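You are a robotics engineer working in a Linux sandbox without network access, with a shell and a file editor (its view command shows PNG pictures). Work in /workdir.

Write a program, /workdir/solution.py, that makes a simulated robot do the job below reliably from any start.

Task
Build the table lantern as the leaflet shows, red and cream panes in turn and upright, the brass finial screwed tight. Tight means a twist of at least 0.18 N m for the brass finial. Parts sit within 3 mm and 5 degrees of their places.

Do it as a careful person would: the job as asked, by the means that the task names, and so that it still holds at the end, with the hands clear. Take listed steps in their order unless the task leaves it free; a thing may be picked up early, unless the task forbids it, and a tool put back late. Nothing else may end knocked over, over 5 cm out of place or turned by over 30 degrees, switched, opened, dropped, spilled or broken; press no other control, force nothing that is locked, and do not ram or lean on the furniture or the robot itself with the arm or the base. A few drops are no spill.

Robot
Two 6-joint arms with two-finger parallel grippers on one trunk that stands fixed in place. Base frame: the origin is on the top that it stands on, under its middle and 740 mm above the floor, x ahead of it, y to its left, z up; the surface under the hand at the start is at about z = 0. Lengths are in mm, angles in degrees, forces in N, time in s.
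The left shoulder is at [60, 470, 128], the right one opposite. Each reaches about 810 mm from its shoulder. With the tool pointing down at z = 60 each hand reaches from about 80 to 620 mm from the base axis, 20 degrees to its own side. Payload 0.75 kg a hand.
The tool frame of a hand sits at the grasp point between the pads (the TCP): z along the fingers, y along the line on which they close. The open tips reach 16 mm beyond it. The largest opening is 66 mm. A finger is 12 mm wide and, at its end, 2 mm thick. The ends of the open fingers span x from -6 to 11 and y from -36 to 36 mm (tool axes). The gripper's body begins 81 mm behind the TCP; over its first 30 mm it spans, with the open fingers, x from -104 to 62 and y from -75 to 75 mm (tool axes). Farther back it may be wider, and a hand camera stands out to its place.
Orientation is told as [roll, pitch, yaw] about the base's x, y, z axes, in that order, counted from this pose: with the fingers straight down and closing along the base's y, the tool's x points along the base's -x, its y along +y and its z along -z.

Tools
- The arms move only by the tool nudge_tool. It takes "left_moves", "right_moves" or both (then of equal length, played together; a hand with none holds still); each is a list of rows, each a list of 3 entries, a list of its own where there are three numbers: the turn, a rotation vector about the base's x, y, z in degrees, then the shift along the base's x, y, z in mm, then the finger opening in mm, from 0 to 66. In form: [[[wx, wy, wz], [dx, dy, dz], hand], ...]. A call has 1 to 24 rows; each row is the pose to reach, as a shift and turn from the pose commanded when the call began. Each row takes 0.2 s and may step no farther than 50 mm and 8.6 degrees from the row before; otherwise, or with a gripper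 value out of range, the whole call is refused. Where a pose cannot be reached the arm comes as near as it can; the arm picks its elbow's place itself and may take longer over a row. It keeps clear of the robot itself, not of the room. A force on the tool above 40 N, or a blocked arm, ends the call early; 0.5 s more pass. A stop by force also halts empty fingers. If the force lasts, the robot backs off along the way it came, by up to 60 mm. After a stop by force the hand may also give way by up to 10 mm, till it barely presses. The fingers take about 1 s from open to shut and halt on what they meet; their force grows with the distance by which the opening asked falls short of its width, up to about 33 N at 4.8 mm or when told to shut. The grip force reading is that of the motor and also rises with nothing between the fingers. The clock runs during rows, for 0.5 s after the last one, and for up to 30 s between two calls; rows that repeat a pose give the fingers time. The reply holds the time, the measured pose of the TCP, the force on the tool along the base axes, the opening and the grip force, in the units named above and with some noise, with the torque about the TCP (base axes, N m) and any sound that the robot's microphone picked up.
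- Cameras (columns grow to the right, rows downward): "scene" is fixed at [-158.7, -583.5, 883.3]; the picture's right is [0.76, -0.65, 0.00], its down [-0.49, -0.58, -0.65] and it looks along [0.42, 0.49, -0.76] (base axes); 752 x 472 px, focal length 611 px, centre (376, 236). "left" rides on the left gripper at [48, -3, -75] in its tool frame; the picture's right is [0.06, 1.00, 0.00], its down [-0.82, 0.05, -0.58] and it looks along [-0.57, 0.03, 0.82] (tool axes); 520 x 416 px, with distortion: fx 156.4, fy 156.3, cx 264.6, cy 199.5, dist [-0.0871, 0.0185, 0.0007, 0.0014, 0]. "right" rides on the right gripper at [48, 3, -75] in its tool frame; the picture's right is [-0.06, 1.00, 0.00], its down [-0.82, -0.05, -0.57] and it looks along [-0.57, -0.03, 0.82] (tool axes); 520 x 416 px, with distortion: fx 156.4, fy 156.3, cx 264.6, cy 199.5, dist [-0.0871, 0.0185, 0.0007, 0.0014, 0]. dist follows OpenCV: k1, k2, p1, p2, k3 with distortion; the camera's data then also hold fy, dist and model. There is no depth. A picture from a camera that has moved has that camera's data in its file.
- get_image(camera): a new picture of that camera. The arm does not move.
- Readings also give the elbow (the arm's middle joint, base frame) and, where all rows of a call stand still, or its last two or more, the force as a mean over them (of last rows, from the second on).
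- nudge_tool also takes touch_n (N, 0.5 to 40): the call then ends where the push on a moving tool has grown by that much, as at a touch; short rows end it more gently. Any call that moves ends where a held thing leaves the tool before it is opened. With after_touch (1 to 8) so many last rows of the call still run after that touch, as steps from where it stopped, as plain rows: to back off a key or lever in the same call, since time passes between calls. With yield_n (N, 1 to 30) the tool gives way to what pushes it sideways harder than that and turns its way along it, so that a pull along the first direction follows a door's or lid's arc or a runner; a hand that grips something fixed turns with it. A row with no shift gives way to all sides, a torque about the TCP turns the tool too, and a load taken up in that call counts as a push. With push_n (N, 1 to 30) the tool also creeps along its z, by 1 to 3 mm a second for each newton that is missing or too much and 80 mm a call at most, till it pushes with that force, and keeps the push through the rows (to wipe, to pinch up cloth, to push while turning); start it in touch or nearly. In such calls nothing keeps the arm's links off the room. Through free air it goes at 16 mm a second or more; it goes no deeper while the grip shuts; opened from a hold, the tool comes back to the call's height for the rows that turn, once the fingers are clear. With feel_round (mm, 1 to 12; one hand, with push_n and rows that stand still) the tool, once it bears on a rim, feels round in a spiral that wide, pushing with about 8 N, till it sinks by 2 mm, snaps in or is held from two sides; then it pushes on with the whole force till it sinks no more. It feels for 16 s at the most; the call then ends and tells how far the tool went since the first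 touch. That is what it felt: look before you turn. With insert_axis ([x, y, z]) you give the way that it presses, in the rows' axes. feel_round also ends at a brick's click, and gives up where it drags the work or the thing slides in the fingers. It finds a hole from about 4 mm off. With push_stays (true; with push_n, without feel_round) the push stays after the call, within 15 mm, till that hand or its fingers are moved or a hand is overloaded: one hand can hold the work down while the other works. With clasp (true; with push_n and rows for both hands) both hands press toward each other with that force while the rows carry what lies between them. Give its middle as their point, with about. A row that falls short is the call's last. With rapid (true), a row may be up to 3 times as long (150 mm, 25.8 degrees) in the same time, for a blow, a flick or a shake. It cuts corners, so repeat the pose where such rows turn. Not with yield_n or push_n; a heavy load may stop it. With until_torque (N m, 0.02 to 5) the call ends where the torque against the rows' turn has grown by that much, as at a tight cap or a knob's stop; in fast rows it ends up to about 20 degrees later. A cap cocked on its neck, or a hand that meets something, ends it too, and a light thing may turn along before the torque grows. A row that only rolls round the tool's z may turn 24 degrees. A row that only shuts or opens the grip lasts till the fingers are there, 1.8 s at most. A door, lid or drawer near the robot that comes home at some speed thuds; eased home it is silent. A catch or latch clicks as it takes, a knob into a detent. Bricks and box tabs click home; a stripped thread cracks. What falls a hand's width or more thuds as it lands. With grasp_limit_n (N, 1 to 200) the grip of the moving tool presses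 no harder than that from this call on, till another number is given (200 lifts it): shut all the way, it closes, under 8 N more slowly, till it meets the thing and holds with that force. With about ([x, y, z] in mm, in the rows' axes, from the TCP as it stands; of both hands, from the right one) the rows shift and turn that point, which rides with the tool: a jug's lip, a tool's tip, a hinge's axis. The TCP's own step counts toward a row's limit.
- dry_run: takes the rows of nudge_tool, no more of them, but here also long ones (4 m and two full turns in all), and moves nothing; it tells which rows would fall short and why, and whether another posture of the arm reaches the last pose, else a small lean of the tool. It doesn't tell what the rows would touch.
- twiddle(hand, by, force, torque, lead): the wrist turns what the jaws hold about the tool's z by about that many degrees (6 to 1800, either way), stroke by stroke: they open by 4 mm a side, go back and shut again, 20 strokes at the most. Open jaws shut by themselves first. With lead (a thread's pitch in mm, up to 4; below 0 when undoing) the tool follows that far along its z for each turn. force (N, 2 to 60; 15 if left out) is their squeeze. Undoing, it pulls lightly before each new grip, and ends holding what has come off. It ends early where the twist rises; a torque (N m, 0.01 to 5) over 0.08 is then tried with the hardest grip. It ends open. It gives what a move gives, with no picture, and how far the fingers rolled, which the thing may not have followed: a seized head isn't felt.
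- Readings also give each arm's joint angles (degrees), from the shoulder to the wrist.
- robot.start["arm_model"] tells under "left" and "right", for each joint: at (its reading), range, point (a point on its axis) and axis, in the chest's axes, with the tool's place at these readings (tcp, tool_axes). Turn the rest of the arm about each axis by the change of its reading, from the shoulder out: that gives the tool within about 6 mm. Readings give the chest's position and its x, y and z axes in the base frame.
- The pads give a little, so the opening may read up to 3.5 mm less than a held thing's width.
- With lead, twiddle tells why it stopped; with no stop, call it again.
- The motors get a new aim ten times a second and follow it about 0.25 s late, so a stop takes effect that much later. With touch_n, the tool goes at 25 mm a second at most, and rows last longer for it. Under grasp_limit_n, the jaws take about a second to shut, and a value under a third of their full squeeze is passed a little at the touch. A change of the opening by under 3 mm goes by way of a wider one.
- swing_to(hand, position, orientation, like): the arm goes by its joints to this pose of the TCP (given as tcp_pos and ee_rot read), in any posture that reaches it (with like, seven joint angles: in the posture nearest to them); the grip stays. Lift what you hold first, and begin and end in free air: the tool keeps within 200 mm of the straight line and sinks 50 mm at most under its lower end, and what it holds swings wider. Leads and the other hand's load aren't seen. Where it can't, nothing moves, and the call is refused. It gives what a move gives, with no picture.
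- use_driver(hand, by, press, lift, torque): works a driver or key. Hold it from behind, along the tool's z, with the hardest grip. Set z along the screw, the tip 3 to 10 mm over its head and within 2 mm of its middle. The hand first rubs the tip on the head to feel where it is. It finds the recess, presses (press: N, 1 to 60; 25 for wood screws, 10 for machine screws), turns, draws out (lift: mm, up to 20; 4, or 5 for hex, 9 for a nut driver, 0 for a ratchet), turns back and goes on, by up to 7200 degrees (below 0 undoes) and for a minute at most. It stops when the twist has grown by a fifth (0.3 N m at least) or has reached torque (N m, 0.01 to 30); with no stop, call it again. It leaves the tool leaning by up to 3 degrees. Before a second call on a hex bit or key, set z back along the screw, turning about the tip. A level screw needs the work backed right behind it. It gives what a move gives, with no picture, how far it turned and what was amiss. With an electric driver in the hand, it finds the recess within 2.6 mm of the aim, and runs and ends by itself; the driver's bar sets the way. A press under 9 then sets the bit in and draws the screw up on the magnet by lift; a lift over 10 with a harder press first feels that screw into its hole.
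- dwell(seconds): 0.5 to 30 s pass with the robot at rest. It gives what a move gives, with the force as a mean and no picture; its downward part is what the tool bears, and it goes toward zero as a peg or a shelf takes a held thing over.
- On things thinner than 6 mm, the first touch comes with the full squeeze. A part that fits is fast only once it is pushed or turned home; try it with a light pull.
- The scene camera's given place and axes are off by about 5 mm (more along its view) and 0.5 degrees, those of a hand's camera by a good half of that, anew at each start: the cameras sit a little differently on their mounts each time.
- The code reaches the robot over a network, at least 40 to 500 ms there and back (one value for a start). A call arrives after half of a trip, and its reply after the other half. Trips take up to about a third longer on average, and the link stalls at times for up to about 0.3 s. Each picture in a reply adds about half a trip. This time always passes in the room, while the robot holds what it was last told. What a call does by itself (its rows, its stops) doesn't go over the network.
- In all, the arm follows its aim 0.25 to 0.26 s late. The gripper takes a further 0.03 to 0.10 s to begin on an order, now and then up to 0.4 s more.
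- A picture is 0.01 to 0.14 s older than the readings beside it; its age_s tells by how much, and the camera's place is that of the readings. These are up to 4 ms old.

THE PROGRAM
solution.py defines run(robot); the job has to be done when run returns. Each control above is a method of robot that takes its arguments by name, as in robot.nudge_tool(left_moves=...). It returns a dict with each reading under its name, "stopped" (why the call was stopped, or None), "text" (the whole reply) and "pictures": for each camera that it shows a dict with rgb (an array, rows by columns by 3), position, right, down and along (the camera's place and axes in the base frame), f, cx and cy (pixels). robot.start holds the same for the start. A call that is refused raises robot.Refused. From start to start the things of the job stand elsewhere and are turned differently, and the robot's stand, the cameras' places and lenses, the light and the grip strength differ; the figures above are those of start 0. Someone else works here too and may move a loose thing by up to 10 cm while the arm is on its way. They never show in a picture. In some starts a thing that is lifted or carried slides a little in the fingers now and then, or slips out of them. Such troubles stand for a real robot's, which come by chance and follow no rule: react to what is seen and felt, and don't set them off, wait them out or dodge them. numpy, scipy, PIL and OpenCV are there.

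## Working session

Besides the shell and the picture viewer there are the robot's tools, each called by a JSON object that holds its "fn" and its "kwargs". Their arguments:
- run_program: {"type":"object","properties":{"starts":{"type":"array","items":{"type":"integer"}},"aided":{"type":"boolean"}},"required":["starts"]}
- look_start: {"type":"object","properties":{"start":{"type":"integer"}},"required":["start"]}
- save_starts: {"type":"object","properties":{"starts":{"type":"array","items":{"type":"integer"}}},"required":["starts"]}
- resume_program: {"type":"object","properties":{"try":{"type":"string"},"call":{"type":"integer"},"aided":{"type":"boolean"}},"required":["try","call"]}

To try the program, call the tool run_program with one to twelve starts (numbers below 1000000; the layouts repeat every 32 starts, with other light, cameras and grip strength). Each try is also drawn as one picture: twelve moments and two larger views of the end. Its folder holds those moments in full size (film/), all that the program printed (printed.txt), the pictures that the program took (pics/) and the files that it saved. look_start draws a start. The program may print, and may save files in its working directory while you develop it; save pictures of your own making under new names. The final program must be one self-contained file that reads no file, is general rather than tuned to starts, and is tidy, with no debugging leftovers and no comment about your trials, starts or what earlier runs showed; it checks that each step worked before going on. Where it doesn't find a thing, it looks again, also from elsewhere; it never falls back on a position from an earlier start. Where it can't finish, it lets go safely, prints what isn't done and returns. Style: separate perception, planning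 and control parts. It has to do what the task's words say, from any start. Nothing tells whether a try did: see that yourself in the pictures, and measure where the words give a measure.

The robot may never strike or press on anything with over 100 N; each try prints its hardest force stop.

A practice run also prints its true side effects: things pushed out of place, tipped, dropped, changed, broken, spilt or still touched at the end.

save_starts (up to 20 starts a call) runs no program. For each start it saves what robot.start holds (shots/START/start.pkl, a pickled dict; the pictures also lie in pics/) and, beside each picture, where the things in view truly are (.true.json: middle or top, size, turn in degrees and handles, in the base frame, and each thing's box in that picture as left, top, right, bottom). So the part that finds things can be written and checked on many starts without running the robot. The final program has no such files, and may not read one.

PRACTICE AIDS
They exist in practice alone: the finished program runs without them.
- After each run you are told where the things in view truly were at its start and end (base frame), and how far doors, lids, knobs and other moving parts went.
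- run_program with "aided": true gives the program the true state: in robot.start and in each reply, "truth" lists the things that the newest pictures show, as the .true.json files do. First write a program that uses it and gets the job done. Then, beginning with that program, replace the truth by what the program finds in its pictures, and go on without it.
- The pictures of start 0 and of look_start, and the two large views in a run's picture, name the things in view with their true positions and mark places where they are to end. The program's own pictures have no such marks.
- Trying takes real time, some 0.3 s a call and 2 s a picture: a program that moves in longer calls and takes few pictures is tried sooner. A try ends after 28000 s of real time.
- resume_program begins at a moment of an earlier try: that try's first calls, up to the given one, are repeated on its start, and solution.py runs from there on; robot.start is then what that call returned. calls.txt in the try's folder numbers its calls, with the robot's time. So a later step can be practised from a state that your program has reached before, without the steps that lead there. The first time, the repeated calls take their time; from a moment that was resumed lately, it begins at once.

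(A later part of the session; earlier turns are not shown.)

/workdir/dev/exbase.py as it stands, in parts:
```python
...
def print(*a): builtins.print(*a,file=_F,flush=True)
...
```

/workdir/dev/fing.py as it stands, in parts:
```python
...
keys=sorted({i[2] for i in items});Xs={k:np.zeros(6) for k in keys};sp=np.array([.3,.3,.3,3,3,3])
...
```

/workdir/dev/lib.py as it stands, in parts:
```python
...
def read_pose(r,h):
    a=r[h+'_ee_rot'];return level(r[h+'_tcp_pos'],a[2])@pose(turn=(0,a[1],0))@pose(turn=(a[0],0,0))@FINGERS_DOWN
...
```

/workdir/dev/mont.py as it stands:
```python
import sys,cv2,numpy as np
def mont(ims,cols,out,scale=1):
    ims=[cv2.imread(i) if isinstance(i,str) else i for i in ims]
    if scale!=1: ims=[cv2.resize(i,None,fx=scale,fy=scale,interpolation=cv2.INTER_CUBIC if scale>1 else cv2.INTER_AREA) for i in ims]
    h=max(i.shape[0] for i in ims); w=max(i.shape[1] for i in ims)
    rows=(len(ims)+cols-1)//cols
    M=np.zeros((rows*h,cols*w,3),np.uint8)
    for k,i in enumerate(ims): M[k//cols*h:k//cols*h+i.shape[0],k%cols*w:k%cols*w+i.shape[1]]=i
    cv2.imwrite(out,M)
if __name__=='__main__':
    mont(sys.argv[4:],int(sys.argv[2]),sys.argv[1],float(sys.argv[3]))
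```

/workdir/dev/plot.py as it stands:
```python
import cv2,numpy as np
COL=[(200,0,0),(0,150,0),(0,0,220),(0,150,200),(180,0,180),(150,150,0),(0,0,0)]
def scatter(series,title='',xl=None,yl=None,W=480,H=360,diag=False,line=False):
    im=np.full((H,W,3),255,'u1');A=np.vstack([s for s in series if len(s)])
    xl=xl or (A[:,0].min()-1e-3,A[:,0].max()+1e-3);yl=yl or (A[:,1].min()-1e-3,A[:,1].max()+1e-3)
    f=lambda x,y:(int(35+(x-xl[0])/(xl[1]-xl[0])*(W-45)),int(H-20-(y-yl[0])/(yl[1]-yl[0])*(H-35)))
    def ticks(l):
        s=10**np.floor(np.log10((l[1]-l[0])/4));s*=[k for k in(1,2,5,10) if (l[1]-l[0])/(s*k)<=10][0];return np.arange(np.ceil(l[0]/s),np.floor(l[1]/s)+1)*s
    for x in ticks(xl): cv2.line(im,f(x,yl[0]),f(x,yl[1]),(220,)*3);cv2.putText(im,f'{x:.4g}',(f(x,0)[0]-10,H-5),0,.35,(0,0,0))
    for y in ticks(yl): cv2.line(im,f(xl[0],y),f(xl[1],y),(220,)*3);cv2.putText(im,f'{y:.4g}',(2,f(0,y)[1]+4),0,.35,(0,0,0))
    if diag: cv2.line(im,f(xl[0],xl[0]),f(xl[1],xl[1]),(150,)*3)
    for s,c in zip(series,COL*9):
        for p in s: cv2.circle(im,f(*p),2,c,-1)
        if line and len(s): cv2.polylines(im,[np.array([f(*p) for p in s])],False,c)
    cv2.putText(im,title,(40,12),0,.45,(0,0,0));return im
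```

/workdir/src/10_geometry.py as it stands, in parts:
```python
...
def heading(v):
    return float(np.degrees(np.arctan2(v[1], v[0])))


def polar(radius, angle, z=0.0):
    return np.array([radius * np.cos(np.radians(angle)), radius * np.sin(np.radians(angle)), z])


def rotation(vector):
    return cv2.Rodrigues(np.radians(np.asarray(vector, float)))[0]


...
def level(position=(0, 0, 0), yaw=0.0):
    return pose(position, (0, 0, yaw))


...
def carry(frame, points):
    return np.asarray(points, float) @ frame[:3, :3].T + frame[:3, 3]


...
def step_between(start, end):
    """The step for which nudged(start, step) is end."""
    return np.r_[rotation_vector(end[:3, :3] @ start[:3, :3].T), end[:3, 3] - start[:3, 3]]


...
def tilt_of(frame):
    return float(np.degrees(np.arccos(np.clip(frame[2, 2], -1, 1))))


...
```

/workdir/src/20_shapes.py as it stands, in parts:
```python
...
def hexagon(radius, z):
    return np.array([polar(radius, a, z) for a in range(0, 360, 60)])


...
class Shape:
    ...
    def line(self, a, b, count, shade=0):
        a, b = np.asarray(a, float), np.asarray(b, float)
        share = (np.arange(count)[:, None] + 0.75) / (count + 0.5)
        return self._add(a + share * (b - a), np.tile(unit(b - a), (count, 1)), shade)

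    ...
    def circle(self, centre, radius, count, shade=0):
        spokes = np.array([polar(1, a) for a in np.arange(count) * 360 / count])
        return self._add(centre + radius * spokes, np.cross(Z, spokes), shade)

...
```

```bash
cd /workdir; cat src/30_fit.py; cat dev/lib.py dev/kin.py dev/exbase.py
```

```text
# ======================================================================================
# Perception: pictures and the fitting of models to their edges
# ======================================================================================

class View:
    """One picture with its lens. 'read' is the camera's pose as the robot tells it."""

    def __init__(self, picture):
        self.rgb = np.asarray(picture["rgb"], np.float32)
        self.smooth = cv2.GaussianBlur(self.rgb, (0, 0), 0.6)
        self.focal = np.array([picture["f"], picture.get("fy", picture["f"])], float)
        self.centre = np.array([picture["cx"], picture["cy"]], float)
        self.dist = np.array(picture.get("dist", np.zeros(5)), float)
        u, _, vt = np.linalg.svd(np.column_stack([picture["right"], picture["down"], picture["along"]]))
        self.read = level(picture["position"])
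        self.read[:3, :3] = u @ vt
        self.clear = np.zeros(self.rgb.shape[:2], bool)
        self.clear[3:-3, 3:-3] = True

    def project(self, points):
        """Pixels of points given in the camera's frame."""
        depth = np.maximum(points[..., 2], 0.25 * np.hypot(points[..., 0], points[..., 1]) + 1e-6)
        x, y = points[..., 0] / depth, points[..., 1] / depth
        k1, k2, p1, p2, k3 = self.dist
        r2 = x * x + y * y
        gain = 1 + r2 * (k1 + r2 * (k2 + r2 * k3))
        u = x * gain + 2 * p1 * x * y + p2 * (r2 + 2 * x * x)
        v = y * gain + 2 * p2 * x * y + p1 * (r2 + 2 * y * y)
        return np.stack([u, v], -1) * self.focal + self.centre

    def rays(self, pixels):
        """Directions in the camera's frame through these pixels."""
        flat = ((np.asarray(pixels, float) - self.centre) / self.focal).reshape(-1, 1, 2)
        ideal = cv2.undistortPointsIter(flat, np.eye(3), self.dist, None, None, (cv2.TERM_CRITERIA_COUNT, 30, 0))
        return unit(np.c_[ideal[:, 0], np.ones(len(ideal))])

    def shows(self, pixels):
        rows = np.clip(np.rint(pixels[..., 1]), 0, self.clear.shape[0] - 1).astype(int)
        columns = np.clip(np.rint(pixels[..., 0]), 0, self.clear.shape[1] - 1).astype(int)
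        return self.clear[rows, columns]

    def colours(self, pixels, image=None):
        """The smoothed picture, or another image of its size, at a 2-d array of pixels."""
        return cv2.remap(self.smooth if image is None else image, pixels.astype(np.float32), None,
                         cv2.INTER_LINEAR, borderMode=cv2.BORDER_REPLICATE)


class Edges:
    """The visible edge samples of some (shape, pose in the camera's frame) pairs."""

    def __init__(self, view, bodies, screens=()):
        self.view = view
        rows, owners = [], []
        for index, (shape, frame) in enumerate(bodies):
            own = shape.samples(inverse(frame)[:3, 3])
            rows.append(np.c_[own[:, :3], carry(frame, own[:, :3]), own[:, 3:6] @ frame[:3, :3].T, own[:, 6]])
            owners.append(np.full(len(own), index))
        rows, owners = np.vstack(rows), np.concatenate(owners)
        pixels = view.project(rows[:, 3:6])
        keep = view.shows(pixels) & (rows[:, 5] > 5)
        for shape, frame in [*bodies, *screens]:
            back = inverse(frame)
            keep[keep] = ~shape.hides(back[:3, 3], carry(back, rows[keep, 3:6]))
        rows = rows[keep]
        self.kept, self.owners, self.pixels = keep, owners[keep], pixels[keep]
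        self.local, self.shades = rows[:, :3], rows[:, 9]
        self.tangents = unit(view.project(rows[:, 3:6] + 0.1 * rows[:, 6:9]) - self.pixels)
        self.normals = np.c_[-self.tangents[:, 1], self.tangents[:, 0]]

    def __len__(self):
        return len(self.pixels)

    def moved(self, bodies):
        """How far each sample goes along its normal when the bodies take these poses."""
        frames = np.array([frame for _, frame in bodies])[self.owners]
        points = np.einsum("nij,nj->ni", frames[:, :3, :3], self.local) + frames[:, :3, 3]
        return ((self.view.project(points) - self.pixels) * self.normals).sum(1)

    def search(self, reach):
        """For each sample, the distance to the likeliest edge along its normal and that edge's clarity (0 to 1)."""
        offsets = np.arange(-reach - 1.5, reach + 1.6, 0.5)
        track = self.pixels[:, None] + offsets[None, :, None] * self.normals[:, None]
        profile = sum(self.view.colours(track + k * self.tangents[:, None]) for k in (-1, 0, 1)) / 3
        change = profile[:, 2:] - profile[:, :-2]
        size = norm(change, axis=2)
        contrast = size / (2.5 + 0.05 * profile[:, 1:-1].mean(2))
        contrast[change.sum(2) * self.shades[:, None] < 0] = 0
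        before, middle, after = size[:, :-2], size[:, 1:-1], size[:, 2:]
        squared = contrast[:, 1:-1] ** 2
        clarity = np.where((middle >= before) & (middle > after) & (squared > 0.5), squared / (squared + 4), 0)
        offsets = offsets[2:-2]
        best = (clarity * np.exp(-(offsets / reach) ** 2)).argmax(1)
        at = np.arange(len(best)), best
        curve = np.minimum(before[at] - 2 * middle[at] + after[at], -1e-6)
        return offsets[best] + np.clip(0.25 * (before[at] - after[at]) / curve, -0.25, 0.25), clarity[at]


class Fit:
    """Fits place(x), a list of (shape, pose in the camera's frame), to the picture's edges.

    x is expected near zero, with the given spread (standard deviations, or a covariance).
    """

    EDGE_NOISE = 1.0

    def __init__(self, view, place, spread, start=None, screens=(), reaches=(5, 3, 2, 1.5)):
        spread = np.asarray(spread, float)
        prior = np.diag(spread ** -2.0) if spread.ndim == 1 else np.linalg.inv(spread)
        self.x = np.zeros(len(spread)) if start is None else np.array(start, float)
        self.information = np.zeros_like(prior)
        for reach in reaches:
            edges = Edges(view, place(self.x), screens)
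            if len(edges) < 6:
                break
            self._improve(edges, place, prior, reach)
        self.bodies = place(self.x)
        self.edges = Edges(view, self.bodies, screens)
        self.support = np.zeros(0)
        if len(self.edges):
            gap, clarity = self.edges.search(2)
            self.support = clarity * np.exp(-(gap / 1.2) ** 2)
        self.total = float(self.support.sum())
        self.quality = self.total / max(len(self.support), 12)
        self.surprise = float(self.x @ prior @ self.x)
        self.covariance = np.linalg.inv(self.information + prior)

    def _improve(self, edges, place, prior, reach):
        gap, clarity = edges.search(reach)
        slopes = np.column_stack([edges.moved(place(self.x + 0.02 * e)) / 0.02 for e in np.eye(len(self.x))])
        step = np.zeros(len(self.x))
        for scale in np.geomspace(reach, max(0.25 * reach, 0.6), 5):
            weight = clarity / (1 + ((gap - slopes @ step) / scale) ** 2) ** 1.5 / self.EDGE_NOISE ** 2
            self.information = slopes.T @ (slopes * weight[:, None])
            step = np.linalg.solve(self.information + prior, slopes.T @ (weight * gap) - prior @ self.x)
        self.x = self.x + step

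    def quality_of(self, index):
        own = self.support[self.edges.owners == index]
        return float(own.sum() / max(len(own), 8))


def edge_maps(view, blur):
    """Edge clarity for eight directions of the normal, spread out by blur pixels."""
    if not hasattr(view, "directed"):
        gx = cv2.Sobel(view.smooth, cv2.CV_32F, 1, 0, scale=0.125)
        gy = cv2.Sobel(view.smooth, cv2.CV_32F, 0, 1, scale=0.125)
        xx, yy, xy = (gx * gx).sum(2), (gy * gy).sum(2), (gx * gy).sum(2)
        squared = (xx + yy) / (2.5 + 0.05 * view.smooth.mean(2)) ** 2
        view.directed = []
        for angle in np.arange(8) * np.pi / 8:
            c, s = float(np.cos(angle)), float(np.sin(angle))
            share = (c * c * xx + 2 * c * s * xy + s * s * yy) / (xx + yy + 1e-6)
            view.directed.append(squared / (squared + 8) * (share * share) ** 2)
    return np.array([cv2.GaussianBlur(m, (0, 0), blur) * view.clear for m in view.directed])


def best_shift(maps, edges, span):
    """The shift in pixels, up to span, that lays most samples on edges of their direction, and the mean score."""
    if len(edges) < 6:
        return np.zeros(2), 0.0
    direction = np.rint(np.arctan2(edges.normals[:, 1], edges.normals[:, 0]) * 8 / np.pi).astype(int) % 8
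    score = np.zeros((2 * span + 1, 2 * span + 1), np.float32)
    for d, (u, v) in zip(direction, np.rint(edges.pixels).astype(int)):
        top, left = max(span - v, 0), max(span - u, 0)
        window = maps[d, v - span + top:v + span + 1, u - span + left:u + span + 1]
        score[top:top + window.shape[0], left:left + window.shape[1]] += window
    row, column = np.unravel_index(score.argmax(), score.shape)
    return np.array([column - span, row - span], float), float(score.max() / max(len(edges), 20))


def seek(view, shape, guesses, spread, span, screens=(), keep=3):
    """The best Fit of one shape near any of some rough poses; spread is about the shape's own axes."""
    maps = edge_maps(view, 1.5)
    ranked = []
    for guess in guesses:
        edges = Edges(view, [(shape, guess)], screens)
        shift, score = best_shift(maps, edges, span)
        if score > 0:
            middle = edges.pixels.mean(0)
            point = carry(guess, edges.local.mean(0))
            before, after = view.rays([middle, middle + shift])
            ranked.append((score, level((after - before) * norm(point)) @ guess))
    ranked.sort(key=lambda entry: -entry[0])
    fits = [Fit(view, lambda x, g=guess: [(shape, g @ pose(x[3:], x[:3]))], spread, None, screens, (7, 5, 3, 2, 1.5))
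            for _, guess in ranked[:keep]]
    return max(fits, key=lambda fit: fit.quality, default=None)
import os
os.environ['OPENBLAS_NUM_THREADS']='1'
import glob,pickle,sys,json,time
for _f in sorted(glob.glob('/workdir/src/*.py')): exec(compile(open(_f).read(),_f,'exec'))
sys.path.insert(0,'/workdir/dev')
from mont import mont
np.set_printoptions(precision=2,suppress=True,linewidth=200)
def draw(view,edges,support=None,scale=3,pad=25,full=False,gamma=0.75):
    im=(255*(view.rgb/255)**gamma).astype('u1')[...,::-1]
    P=edges.pixels if hasattr(edges,'pixels') else edges
    if full or len(P)==0: lo=np.zeros(2,int);hi=np.array(im.shape[1::-1])
    else: lo=np.maximum(P.min(0)-pad,0).astype(int);hi=(P.max(0)+pad).astype(int)
    im=im[lo[1]:hi[1],lo[0]:hi[0]]
    if scale>20: scale=scale/max(im.shape[:2])
    im=cv2.resize(im,None,fx=scale,fy=scale,interpolation=cv2.INTER_CUBIC)
    for i,p in enumerate(P):
        c=(0,255,0) if support is None or support[i]>0.3 else (255,80,255)
        cv2.circle(im,tuple(np.rint(((p-lo+.5)*scale-.5)*16).astype(int)),16,c,-1,cv2.LINE_AA,4)
    return im
def read_pose(r,h):
    a=r[h+'_ee_rot'];return level(r[h+'_tcp_pos'],a[2])@pose(turn=(0,a[1],0))@pose(turn=(a[0],0,0))@FINGERS_DOWN
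def expics(run):
    L=pickle.load(open(f'/workdir/runs/{run}/log.pkl','rb'));out=[]
    for n,a,r,c in L:
        if 'left_tcp_pos' in r: last=r
        if n=='get_image': out.append((a['camera'],r['pictures'][a['camera']],last))
    return out
def calib(make,p0,free,items,reach=(3,2,1.5,1.5),sp=3.):
    """items: [view,frame]; joint fit of geometry and poses"""
    p=dict(p0)
    for rc in reach:
        H=np.eye(len(free))/sp**2*0.1;g=np.zeros(len(free));sh=make(**p);alt=[make(**{**p,k:p[k]+.02}) for k in free]
        for it in items:
            v,T=it[:2]
            f=Fit(v,lambda x:[(sh,T@pose(x[3:],x[:3]))],[10]*3+[20]*3,reaches=(rc,rc));it[1]=T=f.bodies[0][1]
            e=f.edges;gap,cl=e.search(rc);eye=inverse(T)[:3,3]
            if any(len(a.samples(eye))!=len(e.kept) for a in alt): continue
            A=np.column_stack([((v.project(carry(T,a.samples(eye)[e.kept,:3]))-e.pixels)*e.normals).sum(1)/.02 for a in alt])
            B=np.column_stack([e.moved([(sh,T@pose(x[3:],x[:3]))])/.02 for x in np.eye(6)*.02])
            w=np.sqrt(cl/(1+(gap/(rc/2))**2)**1.5);A=A*w[:,None];B=B*w[:,None];y=gap*w
            P=B@np.linalg.inv(B.T@B+np.eye(6)*1e-3)@B.T;A=A-P@A;H+=A.T@A;g+=A.T@y
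        d=np.linalg.solve(H,g)
        for k,x in zip(free,d): p[k]+=x
    print({k:(round(float(p[k]),2),round(float(s),2)) for k,s in zip(free,np.sqrt(np.diag(np.linalg.inv(H))))})
    return p
import numpy as np,pickle
from scipy.spatial.transform import Rotation as Rot
R0=np.diag([-1.,1,-1])
def Rof(e): return Rot.from_euler('xyz',e,degrees=True).as_matrix()@R0
IDX=[0,1,3,4,5,6]
class Kin:
    def __init__(s,start,h):
        m=start['arm_model'][h]; c=np.array(start['chest position'])
        s.at=np.array(m['at'])[IDX]; s.pt=np.array(m['point'])[IDX]+c; s.ax=np.array(m['axis'])[IDX]; s.ax/=np.linalg.norm(s.ax,axis=1)[:,None]
        s.p=np.array(m['tcp'])+c; s.R=Rot.from_matrix(np.array(m['tool_axes']).T).as_matrix()
    def fk(s,q):
        R=np.eye(3);t=np.zeros(3);A=[];P=[]
        for i in range(6):
            A.append(R@s.ax[i]);P.append(R@s.pt[i]+t)
            r=Rot.from_rotvec(s.ax[i]*(q[i]-s.at[i]),degrees=True).as_matrix()
            t=t+R@(s.pt[i]-r@s.pt[i]);R=R@r
        p=R@s.p+t
        J=np.array([np.r_[a,np.cross(a,p-o)*np.pi/180] for a,o in zip(A,P)]).T
        return p,R@s.R,J
    def ik(s,p,R,q):
        q=np.array(q,float)
        for _ in range(20):
            a,b,J=s.fk(q); e=np.r_[Rot.from_matrix(R@b.T).as_rotvec(degrees=True),p-a]
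            q+=np.linalg.solve(J,e)
            if abs(e).max()<1e-4:break
        return q
import numpy as np, pickle, time, os
from scipy.spatial.transform import Rotation as Rot
R0=np.diag([-1.,1,-1])
def Rof(e): return Rot.from_euler('xyz',e,degrees=True).as_matrix()@R0
LOG=[]
_F=open('out.txt','w')
import builtins
def print(*a): builtins.print(*a,file=_F,flush=True)
class B:
    def __init__(s,robot):
        s.r=robot; s.last=robot.start; s.w={'left':66,'right':66}
        s.cp={h:np.array(robot.start[h+'_tcp_pos'])+[0,0,3.] for h in s.w}; s.cR={h:R0.copy() for h in s.w}
        LOG.append(('start',{},robot.start,s.snap()))
    def snap(s): return {h:(s.cp[h].copy(),s.cR[h].copy()) for h in s.w}
    def call(s,name,**k):
        t=time.time(); r=getattr(s.r,name)(**k); LOG.append((name,k,r,s.snap()))
        if 'left_tcp_pos' in r: s.last=r
        print('##',len(LOG)-1,name,round(time.time()-t,2),list(r.get('pictures',{})),r.get('time_s'),r['stopped'],time.strftime('%X'))
        return r
    def go(s,tg,extra=None,**k):
        D={};n=1
        for h,(p,e,w) in tg.items():
            if w is not None: s.w[h]=w
            d=np.array(p,float)-s.cp[h]
            rv=Rot.from_matrix(Rof(e)@s.cR[h].T).as_rotvec(degrees=True)
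            n=int(max(np.ceil(np.linalg.norm(d)/35),np.ceil(np.linalg.norm(rv)/8.4),n))
            D[h]=(rv,d); s.cp[h]=np.array(p,float); s.cR[h]=Rof(e)
        a={}
        for h,(rv,d) in D.items():
            a[h+'_moves']=[[(rv*i/n).tolist(),(d*i/n).tolist(),s.w[h]] for i in range(1,n+1)]
            if extra is not None: a[h+'_moves']+=[[(rv+x[:3]).tolist(),(d+x[3:]).tolist(),s.w[h]] for x in np.array(extra,float)]
        r=s.call('nudge_tool',**a,**k)
        for h in tg: print(h,np.round(tg[h][0],1),np.round(tg[h][1],1),'err',(r[h+'_tcp_pos']-s.cp[h]).round(1),r[h+'_ee_rot'],r[h+'_ft_force'],r[h+'_width'],r[h+'_grasp_force'])
        return r
    def save(s): pickle.dump(LOG,open('log.pkl','wb'))
```

View /workdir/start0/pics/000_scene.png

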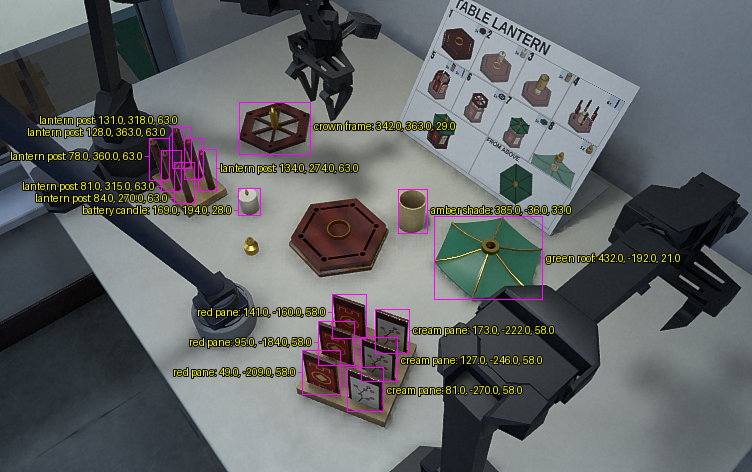

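```bash
cd /workdir; cat dev/cal1.py dev/cal6.py dev/fing.py dev/lay.py; ls v; python -c "
import pickle,json
s=pickle.load(open('shots/0/start.pkl','rb'));print(s['arm_model']['left']);print(s.keys())
print(open('shots/0/pics/000_scene.true.json').read()[:900])"
```

```text
from lib import *
def mkbase(R=90,Rh=70.5,rh=4.7,sl=54,sw=5.6,sa=61.1,ro=22,ri=19,zr=8):
    s=Shape().outline(hexagon(R,0),16).prism(hexagon(R,0),-24)
    for k in range(6):
        s.circle(polar(Rh,60*k),rh,10,1)
        s.outline(carry(level(polar(sa,60*k+30),60*k+120),rectangle(sl,sw,0)),[10,1],1)
    s.circle((0,0,zr),ro,24).circle((0,0,zr),ri,24)
    return s
if __name__=='__main__':
  S=mkbase();res={};ims=[]
  for run,c in [('006_start0',(264,20)),('006_start38',(305,20)),('006_start4',(304,130)),('006_start8',(256,176))]:
    P=expics(run);yaw=None
    for h in ['left','right']:
        Q=[p for p in P if p[0]==h][:23]
        for i,(cam,p,r) in enumerate(Q):
            v=View(p);t=time.time()
            v.clear&=~ndimage.binary_dilation(ndimage.binary_opening(v.smooth.max(2)<42,iterations=5),iterations=4)
            ys=range(0,60,5) if yaw is None else [yaw-5,yaw,yaw+5]
            f=seek(v,S,[inverse(v.read)@level((*c,24),y) for y in ys],[8,8,8,20,20,20],30)
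            if f is None or f.quality<0.6: continue
            T=f.bodies[0][1];W=v.read@T
            if yaw is None: yaw=yaw_of(W)
            if i in(0,2,21): print(run,h,i,round(f.quality,2),step_between(level((*c,24),yaw),W),np.sqrt(np.diag(f.covariance)),round(time.time()-t,2))
            res[run,h,i]=(T,f.quality)
            if i in(4,21): ims.append(draw(v,f.edges,f.support,480))
  mont(ims,4,'v/a.png');pickle.dump(res,open('dev/cal1.pkl','wb'));print(np.sort([q for _,q in res.values()]))
from lib import *
from plot import *
ims=[]
run='runs/007_start1'
L=[l for l in pickle.load(open(run+'/log.pkl','rb')) if len(l)>4]
for h,j in [('left',0),('left',2),('right',3),('right',4),('right',5)]:
    C=np.mean([l[5][h]-l[4][h][-1] for l in L[:4]],0)
    M=L[4:64]
    ims.append(scatter([np.array([(i,l[5][h][j]) for i,l in enumerate(M)]),np.array([p for i,l in enumerate(M) if l[4] for p in [(i-.9,l[4][h][0][j]+C[j]),(i-.9+.12*(len(l[4][h])-2),l[4][h][0][j]+C[j]),(i-.4,l[4][h][-1][j]+C[j]),(i,l[4][h][-1][j]+C[j])]])],f'{h}{j}',W=1900,H=260,line=True))
    q=np.array([l[5][h][j] for l in M]);P=np.linspace(.08,.8,500);a=np.abs(np.exp(2j*np.pi*q[None]/P[:,None]).mean(1));print(h,j,P[a.argmax()],a.max())
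mont(ims,1,'v/a.png')
from lib import *
from scipy.optimize import least_squares
def M0of(st,h): return inverse(read_pose(st,h))@View(st['pictures'][h]).read
Ms={h:[] for h in('left','right')};ST={}
for s in range(40):
    ST[s]=st=pickle.load(open(f'shots/{s}/start.pkl','rb'))
    for h in Ms: Ms[h].append(M0of(st,h))
M0={}
for h in Ms:
    d=np.array([step_between(Ms[h][0],m) for m in Ms[h]]);M0[h]=nudged(Ms[h][0],d.mean(0));print(h,M0[h].round(4).tolist(),d.std(0))
st=ST[0];v=View(st['pictures']['left']);M=nudged(M0['left'],np.array([0,0,0,-.9,1.25,3.]))
def bp(uv,dy):
    r=M[:3,:3]@v.rays([np.array(uv)/1.9-.25])[0];p=M[:3,3]+r*(-33-dy-M[1,3])/r[1];return [p[0],dy,p[2]]
G=np.array([[bp((385,316),3),bp((130,375),18)],[bp((394,317),0),bp((398,338),0)],[bp((396,346),0),bp((284,615),5)],[bp((314,406),2),bp((244,453),3)],[bp((108,511),6),bp((188,565),6)]])
print(G)
def shape(G,w,sh=0):
    s=Shape()
    for side in(1,-1):
        for a,b in G:
            f=lambda p:(p[0],side*(w/2+p[1]),p[2])
            s.line(f(a),f(b),14)
    return s
items=[]
for s in range(4):
    for cam,p,r in expics(f'005_start{s}'): items.append([View(p),r[cam+'_width'],(s,cam)])
for s in range(4,40):
    for h in M0: items.append([View(ST[s]['pictures'][h]),ST[s][h+'_width'],(s,h)])
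keys=sorted({i[2] for i in items});Xs={k:np.zeros(6) for k in keys};sp=np.array([.3,.3,.3,3,3,3])
def refit(G):
    for v,w,k in items:
        if w<60: continue
        S=shape(G,w);pl=lambda x:[(S,inverse(nudged(M0[k[1]],x)))]
        f=max((Fit(v,pl,sp,s0,reaches=(14,10,6,3,2)) for s0 in [Xs[k]]+[np.r_[0,0,0,e*a] for e in np.eye(3) for a in(-3,3)]),key=lambda f:f.quality);Xs[k]=f.x;Q[k]=f.quality
Q={}
for rnd,rcs in enumerate([(10,8,6,5,4,3,3),(4,3,2,2)]):
  refit(G);print(np.sort(list(Q.values()))[::8])
  for rc in rcs:
    n=G.size;N=n+6*len(keys);H=np.zeros((N,N));g=np.zeros(N);H[:n,:n]=np.eye(n)*.3;rs=[]
    for i,k in enumerate(keys): sl=slice(n+6*i,n+6*i+6);H[sl,sl]+=np.diag(sp**-2);g[sl]-=Xs[k]/sp**2
    for v,w,k in items:
        T=inverse(nudged(M0[k[1]],Xs[k]));S=shape(G,w);e=Edges(v,[(S,T)]);gap,cl=e.search(rc)
        A=[((v.project(carry(T,shape(G+d.reshape(G.shape),w).fixed[e.kept,:3]))-e.pixels)*e.normals).sum(1)/.01 for d in np.eye(n)*.01]
        A+=[e.moved([(S,inverse(nudged(M0[k[1]],Xs[k]+d)))])/.01 for d in np.eye(6)*.01]
        A=np.array(A).T;wt=cl/(1+(gap/(rc/2))**2)**1.5;ix=np.r_[np.arange(n),n+6*keys.index(k)+np.arange(6)]
        H[np.ix_(ix,ix)]+=A.T@(A*wt[:,None]);g[ix]+=A.T@(wt*gap);rs.append(np.median(abs(gap[cl>.3])))
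    d=np.linalg.solve(H,g);G=G+d[:n].reshape(G.shape)
    for i,k in enumerate(keys): Xs[k]=Xs[k]+d[n+6*i:n+6*i+6]
  print(np.percentile(rs,[10,50,90,100]))
print(G.round(2).tolist());A=np.array(list(Xs.values()));print(A.mean(0),A.std(0),A.min(0),A.max(0))
for k in [(0,'left'),(0,'right'),(38,'left'),(38,'right'),(4,'left'),(8,'left')]: print(k,Xs[k],M0[k[1]][:3,3]+Xs[k][3:])
mont([draw(v,Edges(v,[(shape(G,w),inverse(nudged(M0[k[1]],Xs[k])))]),scale=1.2,full=True,gamma=.6) for v,w,k in items[0:8:3]+items[21:28:3]],3,'v/a.png')
pickle.dump((G,Xs,M0),open('dev/fing.pkl','wb'))
from lib import *
from cal1 import mkbase
import collections
S=mkbase();out={}
for s in range(40):
    st=pickle.load(open(f'shots/{s}/start.pkl','rb'));best=None
    for cam in ['scene','left','right']:
        v=View(st['pictures'][cam])
        if cam!='scene': v.clear&=~ndimage.binary_dilation(ndimage.binary_opening(v.smooth.max(2)<42,iterations=5),iterations=4)
        f=seek(v,S,[inverse(v.read)@level((x,y,24),a) for a in range(0,60,10) for x in (220,330) for y in (-20,80,180)],[1,1,8,20,20,3] if cam=='scene' else [4,4,8,20,20,8],50,keep=5)
        q=0 if f is None else f.total*f.quality*(1.3 if cam=='scene' else 1)
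        if best is None or q>best[0]: best=(q,v.read@f.bodies[0][1],cam)
    W=best[1];b=W[:2,3]
    g=collections.defaultdict(list)
    for t in json.load(open(f'shots/{s}/pics/000_scene.true.json'))['things']:
        g[t['name']].append(t['centre'][:2])
        if t['tilt']: print('tilt',t)
    dl=lambda p:norm(np.array(p)-[60,470],axis=-1).round().astype(int);dr=lambda p:norm(np.array(p)-[60,-470],axis=-1).round().astype(int)
    pn=g['red pane']+g['cream pane']
    print(s,best[2][0],int(best[0]),b.round().astype(int),round(yaw_of(W)%60),'base',dl(b),dr(b),'|panesL',dl(pn).min(),dl(pn).max(),'R',dr(pn).min(),dr(pn).max(),'|postL',dl(g['lantern post']).min(),dl(g['lantern post']).max(),*[f"|{n.split()[1]} {dl(g[n][0])} {dr(g[n][0])}" for n in ['green roof','crown frame','battery candle','amber shade']])
    out[s]=(b,yaw_of(W))
pickle.dump(out,open('dev/bases.pkl','wb'))
a.png
b.png
c.png
d.png
{'at': [51.21, 13.2, 0.0, 75.0, -0.05, 92.54, 51.09], 'range': [[-175.0, 175.0], [-104.0, 70.0], [0.0, 0.0], [2.0, 178.0], [-175.0, 175.0], [-105.0, 126.0], [-175.0, 175.0]], 'point': [[60.0, 470.0, -48.0], [60.0, 470.0, 0.0], [60.0, 470.0, 0.0], [139.2, 371.4, 278.5], [264.5, 215.6, 284.8], [327.1, 137.7, 287.9], [326.3, 138.8, 183.2]], 'axis': [[0.0, 0.0, -1.0], [0.7795, 0.6264, 0.0], [0.0, 0.0, 0.0], [0.7795, 0.6264, 0.0], [-0.6261, 0.7791, -0.0314], [0.7794, 0.6265, 0.0009], [0.0074, -0.0106, 0.9999]], 'slides': [False, False, False, False, False, False, False], 'tcp': [325.7, 139.8, 88.2], 'tool_axes': [[-1.0, 0.0013, 0.0066], [0.0014, 0.9999, 0.0106], [-0.0066, 0.0106, -0.9999]]}
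dict_keys(['stopped', 'text', 'time_s', 'left_tcp_pos', 'left_ee_rot', 'left_ft_force', 'left_ft_torque', 'left_width', 'left_grasp_force', 'left_joint angles', 'left_elbow', 'right_tcp_pos', 'right_ee_rot', 'right_ft_force', 'right_ft_torque', 'right_width', 'right_grasp_force', 'right_joint angles', 'right_elbow', 'chest position', 'chest axes', 'pictures', 'arm_model'])
{"time_s": 0.0, "things": [{"name": "battery candle", "centre": [169.0, 194.0, 28.0], "size": [36.0, 36.0, 56.0], "yaw": 91.0, "tilt": 0, "foot_top_z": [0.0, 56.0], "box": [238, 188, 260, 215]}, {"name": "amber shade", "centre": [385.0, -36.0, 33.0], "size": [52.0, 52.0, 66.0], "yaw": 94.0, "tilt": 0, "foot_top_z": [0.0, 66.0], "box": [398, 189, 427, 233]}, {"name": "lantern post", "centre": [78.0, 360.0, 63.0], "size": [15.0, 15.0, 114.0], "yaw": 94.0, "tilt": 0, "foot_top_z": [6.0, 120.0], "box": [149, 138, 169, 180]}, {"name": "red pane", "centre": [49.0, -209.0, 58.0], "size": [53.0, 5.0, 104.0], "yaw": -62.0, "tilt": 0, "foot_top_z": [6.0, 110.0], "box": [302, 350, 340, 394]}, {"name": "lantern post", "centre": [81.0, 315.0, 63.0], "size": [15.0, 15.0, 114.0], "yaw": 94.0, "tilt": 0, "foot_top_z": [6.0, 120.0], "box": [161, 150, 181, 191]}, {"name": "cream pane", "centre": [81.0, -2
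```

```bash
cd /workdir; cat > dev/map.py <<'E'
from lib import *
import collections
B=pickle.load(open('dev/bases.pkl','rb'));ims=[];LAY={}
for s in range(32):
    th={}
    for c in['scene','left','right']:
        for t in json.load(open(f'shots/{s}/pics/000_{c}.true.json'))['things']: th[t['name'],tuple(t['centre'])]=t
    LAY[s]=dict(base=B[s][0],things=list(th.values()))
    k=.36;im=np.full((int(760*k),int(1100*k),3),255,'u1');P=lambda p:(int((580-p[1])*k),int((620-p[0])*k))
    for y in(470,-470):
        for r in(555,665): cv2.circle(im,P((60,y)),int(r*k),(200,200,200),1)
    cv2.circle(im,P((0,0)),int(50*k),(0,0,0),-1)
    cv2.polylines(im,[np.array([P(p+[*B[s][0],0]) for p in carry(level(yaw=30),hexagon(94,0))])],True,(0,0,128),2)
    for t in th.values():
        n=t['name'];c=np.array(t['centre'])
        if 'pane' in n: cv2.line(im,P(c+polar(26,t['yaw'])),P(c-polar(26,t['yaw'])),(0,0,255) if 'red' in n else(0,180,180),2)
        else: cv2.circle(im,P(c),int(t['size'][0]/2*k),{'green roof':(0,160,0),'amber shade':(0,140,255),'brass finial':(255,0,255),'battery candle':(255,0,0)}.get(n,(60,60,120)),1)
    cv2.putText(im,str(s),(3,14),0,.5,(0,0,0));ims.append(im)
mont(ims,5,'v/a.png');pickle.dump(LAY,open('dev/lay.pkl','wb'))
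print(collections.Counter(t['name'] for l in LAY.values() for t in l['things']))
E
python dev/map.py
```

```text
Counter({'lantern post': 191, 'red pane': 96, 'cream pane': 96, 'battery candle': 32, 'amber shade': 32, 'crown frame': 32, 'green roof': 32, 'brass finial': 1})
```

View /workdir/v/a.png

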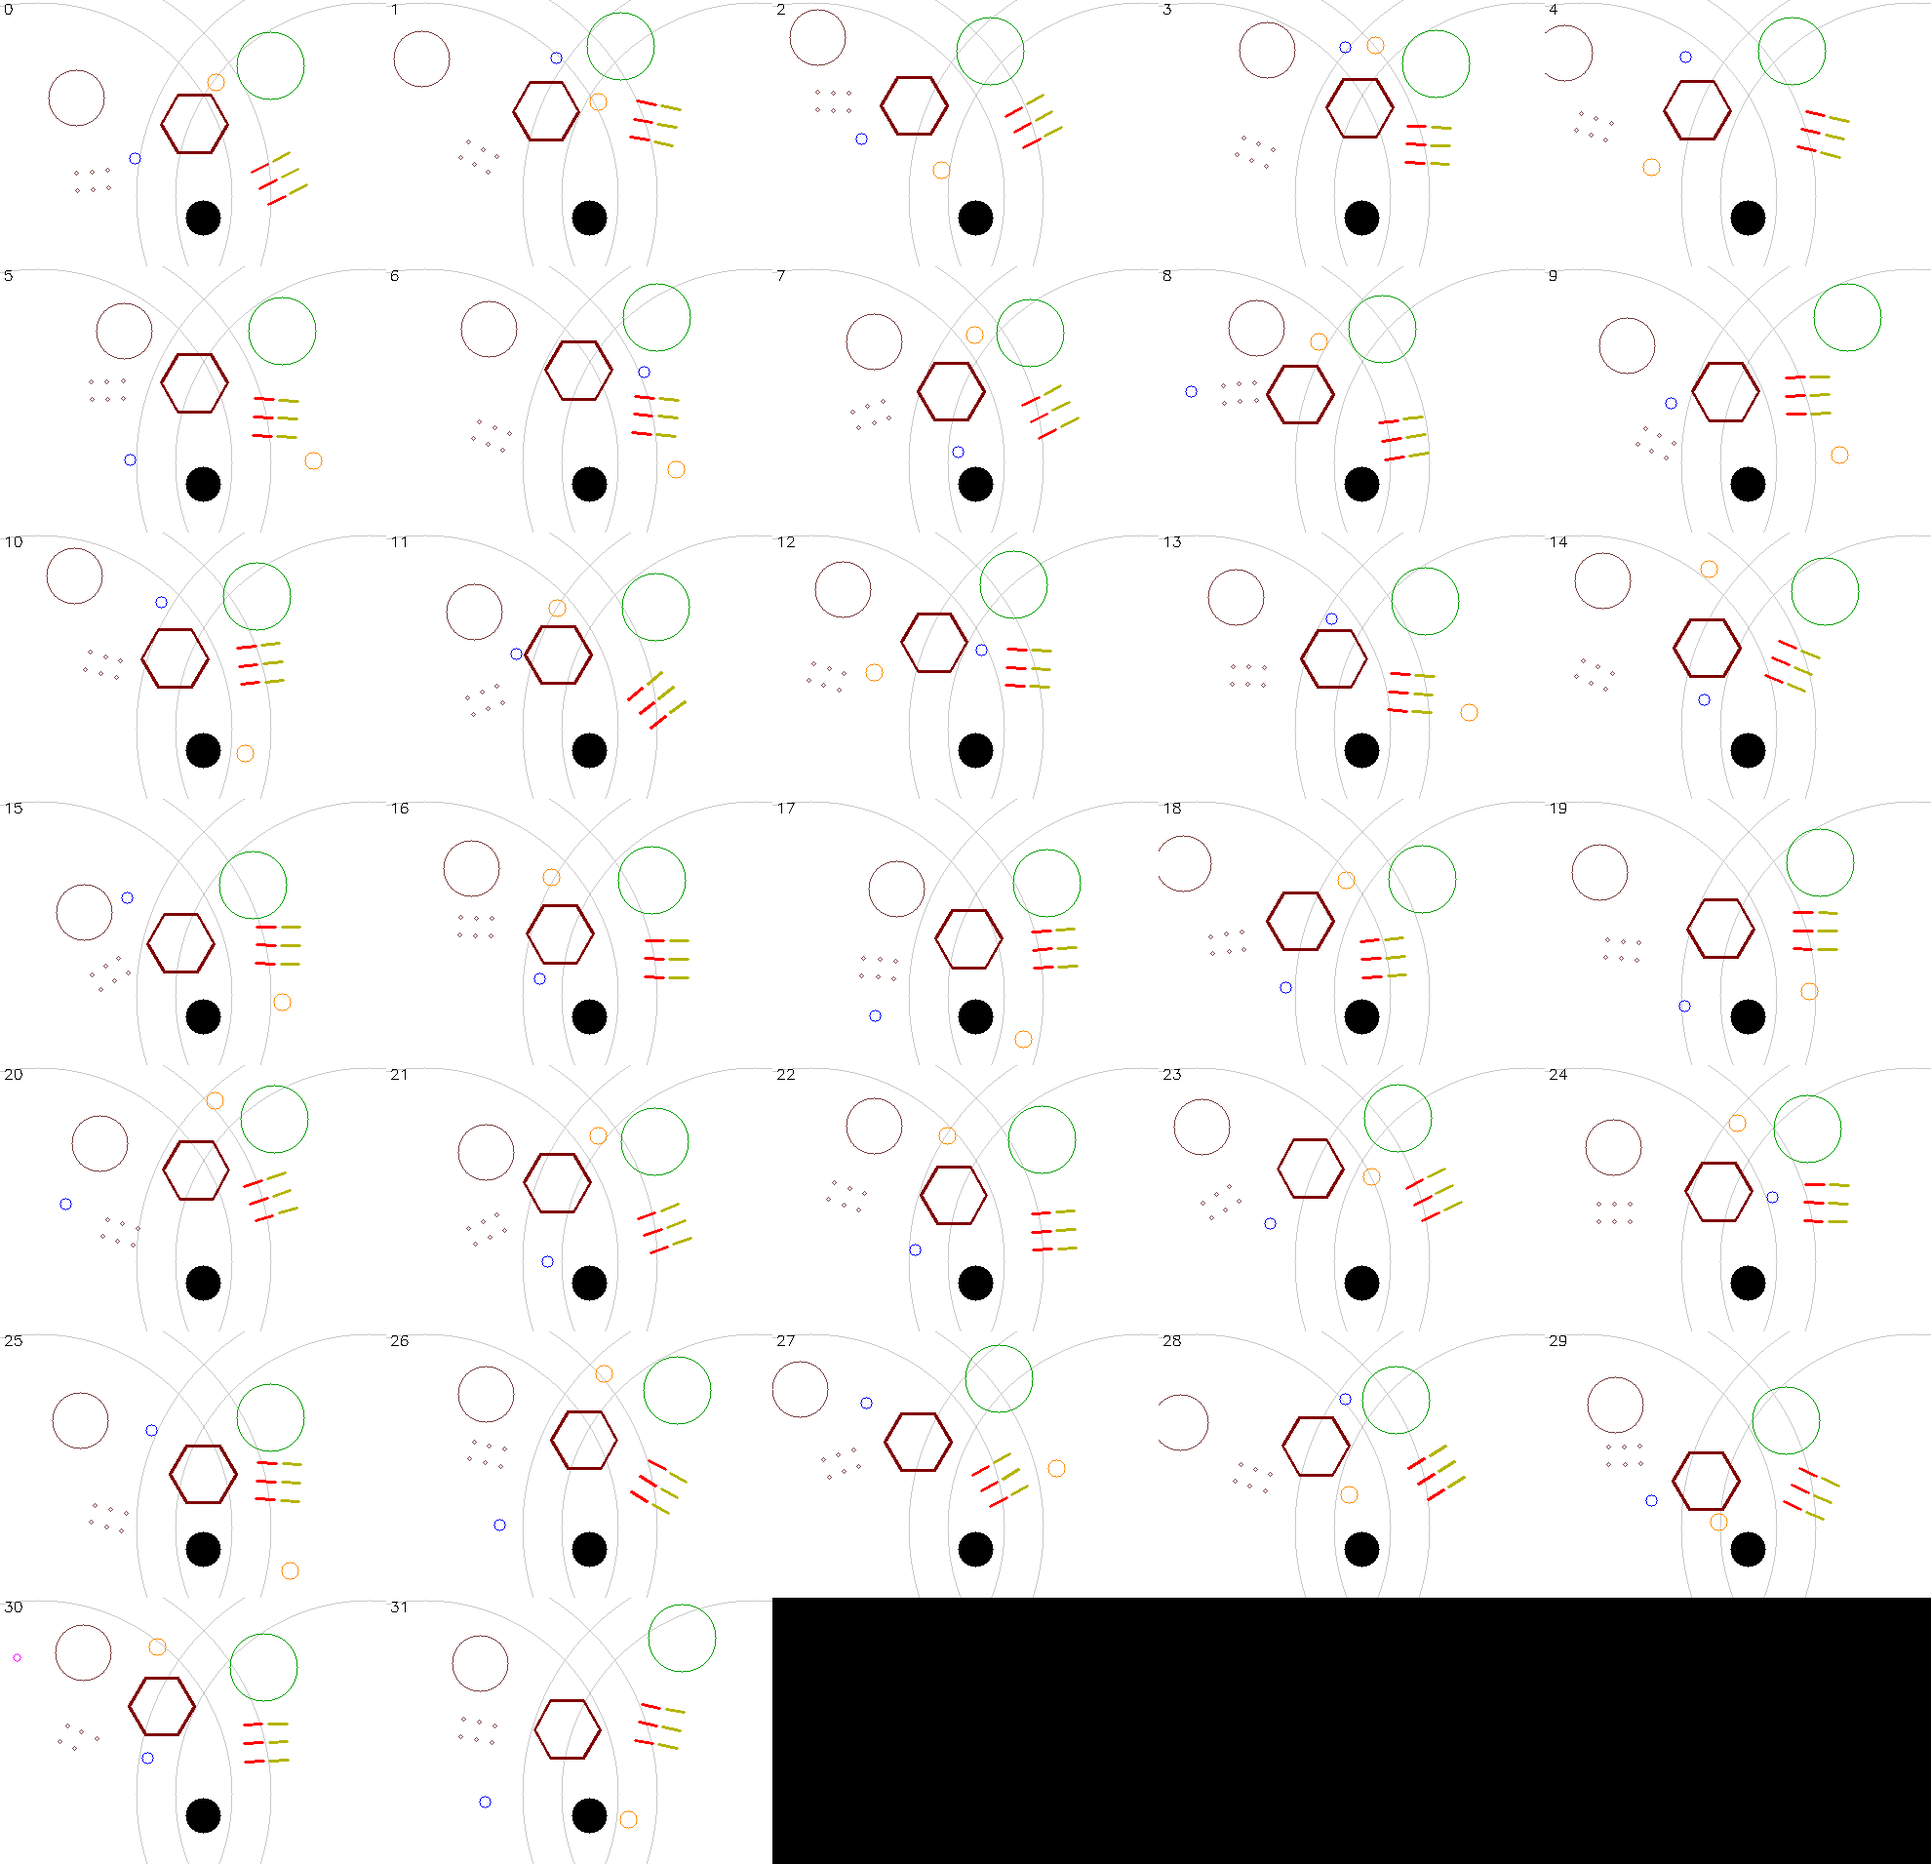

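```bash
cd /workdir; cat > src/15_chain.py <<'E'


class Chain:
    """The kinematics of one arm: waist, shoulder, elbow, forearm roll, wrist pitch and tool roll."""

    JOINTS = [0, 1, 3, 4, 5, 6]

    def __init__(self, start, hand):
        model = start["arm_model"][hand]
        shoulder, elbow, wrist = np.array(model["point"])[[1, 3, 5]]
        self.shoulder = shoulder + start["chest position"]
        self.upper, self.fore, self.hand = norm(elbow - shoulder), norm(wrist - elbow), norm(model["tcp"] - wrist)
        outward = (elbow - shoulder) @ polar(1, -model["at"][0])
        self.crook = heading([elbow[2] - shoulder[2], outward]) - model["at"][1]
        self.limits = np.array(model["range"])[self.JOINTS]

    def forward(self, joints):
        waist = rotation(-joints[0] * Z)
        forearm = waist @ rotation((joints[1] + joints[2]) * Y)
        tool = np.eye(4)
        tool[:3, :3] = forearm @ rotation(-joints[3] * Z) @ rotation(joints[4] * Y) @ rotation(-joints[5] * Z)
        elbow = self.shoulder + self.upper * waist @ rotation((joints[1] + self.crook) * Y)[:, 2]
        tool[:3, 3] = elbow + self.fore * forearm[:, 2] + self.hand * tool[:3, 2]
        return tool

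    def solve(self, tool):
        """The joint angles, elbow up, for this pose; the arm is stretched toward a pose out of reach."""
        wrist = tool[:3, 3] - self.hand * tool[:3, 2] - self.shoulder
        a, b = self.upper, self.fore
        span = np.clip(norm(wrist), abs(a - b) + 1, a + b)
        lift, bend = np.degrees(np.arccos(np.clip([(a * a + span * span - b * b) / (2 * a * span),
                                                   (span * span - a * a - b * b) / (2 * a * b)], -1, 1)))
        waist = -heading(wrist)
        shoulder = heading([wrist[2], norm(wrist[:2])]) - lift - self.crook
        elbow = bend + self.crook
        rest = (rotation(-waist * Z) @ rotation((shoulder + elbow) * Y)).T @ tool[:3, :3]
        return np.array([waist, shoulder, elbow, -heading(rest[:, 2]), tilt_of(rest),
                         -heading([-rest[2, 0], rest[2, 1]])])

    def slopes(self, joints, point):
        """How a point that rides with the tool turns and shifts for one degree of each joint."""
        here = self.forward(joints) @ level(point)
        return np.column_stack([step_between(here, self.forward(joints + 0.1 * e) @ level(point)) / 0.1
                                for e in np.eye(6)])
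E
cat > dev/t1.py <<'E'
from lib import *
for run in ['006_start0','006_start38','006_start4']:
    L=pickle.load(open(f'runs/{run}/log.pkl','rb'));st=L[0][2]
    for h in('left','right'):
        c=Chain(st,h);E=[];Q=[]
        for l in L:
            r=l[2]
            if 'left_tcp_pos' in r:
                q=np.array(r[h+'_joint angles'])[c.JOINTS];T=read_pose(r,h);E.append(step_between(T,c.forward(q)));Q.append(c.solve(T)-q)
                assert abs(c.forward(c.solve(T))-T).max()<1e-6
        print(h,c.shoulder,round(c.upper,2),round(c.fore,2),round(c.hand,2),round(c.crook,2),np.mean(E,0),np.std(E,0),np.abs(Q).max(0))
for s in range(0,40,5):
    st=pickle.load(open(f'shots/{s}/start.pkl','rb'));print(st['chest position'],st['left_tcp_pos'],st['left_ee_rot'],st['right_tcp_pos'],st['right_ee_rot'])
E
python dev/t1.py
```

```text
left [ 60.1 469.8 127.9] 305.87 300.02 199.72 11.22 [ 0.01  0.02 -0.06  0.14 -0.25 -0.14] [0.05 0.05 0.05 0.21 0.21 0.25] [0.12 0.82 1.5  0.11 0.75 0.14]
right [  60.1 -470.2  127.9] 305.93 299.95 199.71 11.23 [  -0.34    0.05  -44.77    0.07 -408.39   -0.1 ] [  4.64   0.06  65.     0.21 380.08   0.27] [150.67   0.4    0.79  88.52   0.31 318.08]
left [ 59.9 470.  127.9] 305.92 300.03 199.72 11.22 [ 0.01  0.01 -0.05 -0.08  0.01  0.02] [0.04 0.05 0.05 0.21 0.21 0.28] [0.08 0.57 1.07 0.09 0.55 0.14]
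right [  59.9 -470.   127.9] 305.88 300.01 199.71 -13.63 [  -1.89    0.03  -41.61  -97.56 -344.06    3.09] [  5.73   0.07  63.7   31.66 323.88  48.68] [146.71  25.04  25.19  89.4    0.43 316.42]
left [ 60.  470.1 127.9] 305.88 300.03 199.72 11.22 [ 0.01  0.04 -0.05 -0.12  0.13 -0.07] [0.05 0.05 0.05 0.2  0.21 0.25] [0.08 0.11 0.19 0.1  0.13 0.18]
right [  60.  -469.9  127.9] 305.85 300.0 199.71 11.23 [  -2.23    0.03  -34.23   -0.01 -357.81   -0.03] [  8.87   0.06  59.53   0.2  368.77   0.3 ] [126.76   0.13   0.18  89.81   0.14 328.11]
[0.1, -0.2, 127.9] [325.5, 139.8, 216.3] [0.6, 0.4, -0.1] [395.5, -469.8, 212.0] [-0.2, 0.6, 0.3]
[-0.2, 0.1, 128.0] [325.8, 141.2, 273.8] [0.6, 0.4, 0.0] [333.1, -119.3, 215.8] [-0.6, 0.5, 0.1]
[0.0, 0.0, 128.1] [312.9, 166.1, 278.4] [0.4, 0.4, 0.0] [327.6, -135.7, 247.6] [-0.4, 0.4, 0.0]
[0.1, 0.1, 127.8] [370.9, 194.0, 216.6] [0.4, 0.5, 0.0] [331.5, -125.8, 215.6] [-0.7, 0.3, 0.1]
[-0.1, -0.0, 127.9] [366.4, 202.6, 216.5] [0.5, 0.6, 0.0] [331.1, -126.9, 216.0] [-0.6, 0.4, 0.0]
[-0.1, 0.1, 127.9] [326.4, 137.8, 216.7] [0.5, 0.4, 0.0] [334.1, -118.0, 215.8] [-0.6, 0.3, 0.0]
[-0.2, -0.0, 128.2] [354.3, 279.6, 216.9] [0.4, 0.5, -0.1] [352.1, -39.5, 213.9] [-0.8, 0.5, 0.2]
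[0.0, -0.0, 127.9] [330.4, 128.3, 246.9] [0.6, 0.4, 0.0] [329.5, -128.2, 216.2] [-0.5, 0.4, 0.1]
```

```bash
cd /workdir; python - <<'E'
p='src/15_chain.py';s=open(p).read()
s=s.replace('outward = (elbow - shoulder) @ polar(1, -model["at"][0])','outward = (elbow - shoulder) @ polar(1, heading(wrist - shoulder))')
open(p,'w').write(s)
p='dev/t1.py';s=open(p).read()
s=s.replace("[c.JOINTS];","[c.JOINTS]*(1 if h=='left' else np.array([-1,1,1,-1,1,-1]));").split('for s in range')[0]
open(p,'w').write(s)
E
python dev/t1.py; ls runs/004_start0/pics | grep png | tr '\n' ' '; python dev/mont.py v/a.png 5 0.75 $(ls runs/004_start0/pics/*.png | grep -v scene | tail -n +3| head -20)
```

```text
left [ 60.1 469.8 127.9] 305.87 300.02 199.72 11.22 [ 0.01  0.02 -0.06  0.14 -0.25 -0.14] [0.05 0.05 0.05 0.21 0.21 0.25] [0.12 0.82 1.5  0.11 0.75 0.14]
right [  60.1 -470.2  127.9] 305.93 299.95 199.71 11.23 [-0.01  0.03  0.04  0.07 -0.22 -0.1 ] [0.06 0.05 0.05 0.21 0.22 0.27] [0.12 0.4  0.79 0.12 0.31 0.2 ]
left [ 59.9 470.  127.9] 305.92 300.03 199.72 11.22 [ 0.01  0.01 -0.05 -0.08  0.01  0.02] [0.04 0.05 0.05 0.21 0.21 0.28] [0.08 0.57 1.07 0.09 0.55 0.14]
right [  59.9 -470.   127.9] 305.88 300.01 199.71 11.22 [ 0.    0.01  0.04 -0.13 -0.09 -0.03] [0.05 0.06 0.04 0.24 0.18 0.26] [0.11 0.48 0.91 0.11 0.43 0.29]
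left [ 60.  470.1 127.9] 305.88 300.03 199.72 11.22 [ 0.01  0.04 -0.05 -0.12  0.13 -0.07] [0.05 0.05 0.05 0.2  0.21 0.25] [0.08 0.11 0.19 0.1  0.13 0.18]
right [  60.  -469.9  127.9] 305.85 300.0 199.71 11.23 [-0.01  0.02  0.04 -0.01  0.1  -0.03] [0.06 0.05 0.05 0.2  0.24 0.3 ] [0.14 0.13 0.18 0.11 0.14 0.14]
000_left.png 000_right.png 000_scene.png 002_left.png 004_left.png 007_left.png 009_left.png 011_left.png 014_left.png 016_left.png 018_left.png 021_left.png 023_left.png 025_left.png 028_left.png 030_left.png 032_left.png 035_left.png 037_right.png 040_right.png 042_right.png 046_right.png 049_right.png 052_right.png 056_right.png 057_scene.png 
```

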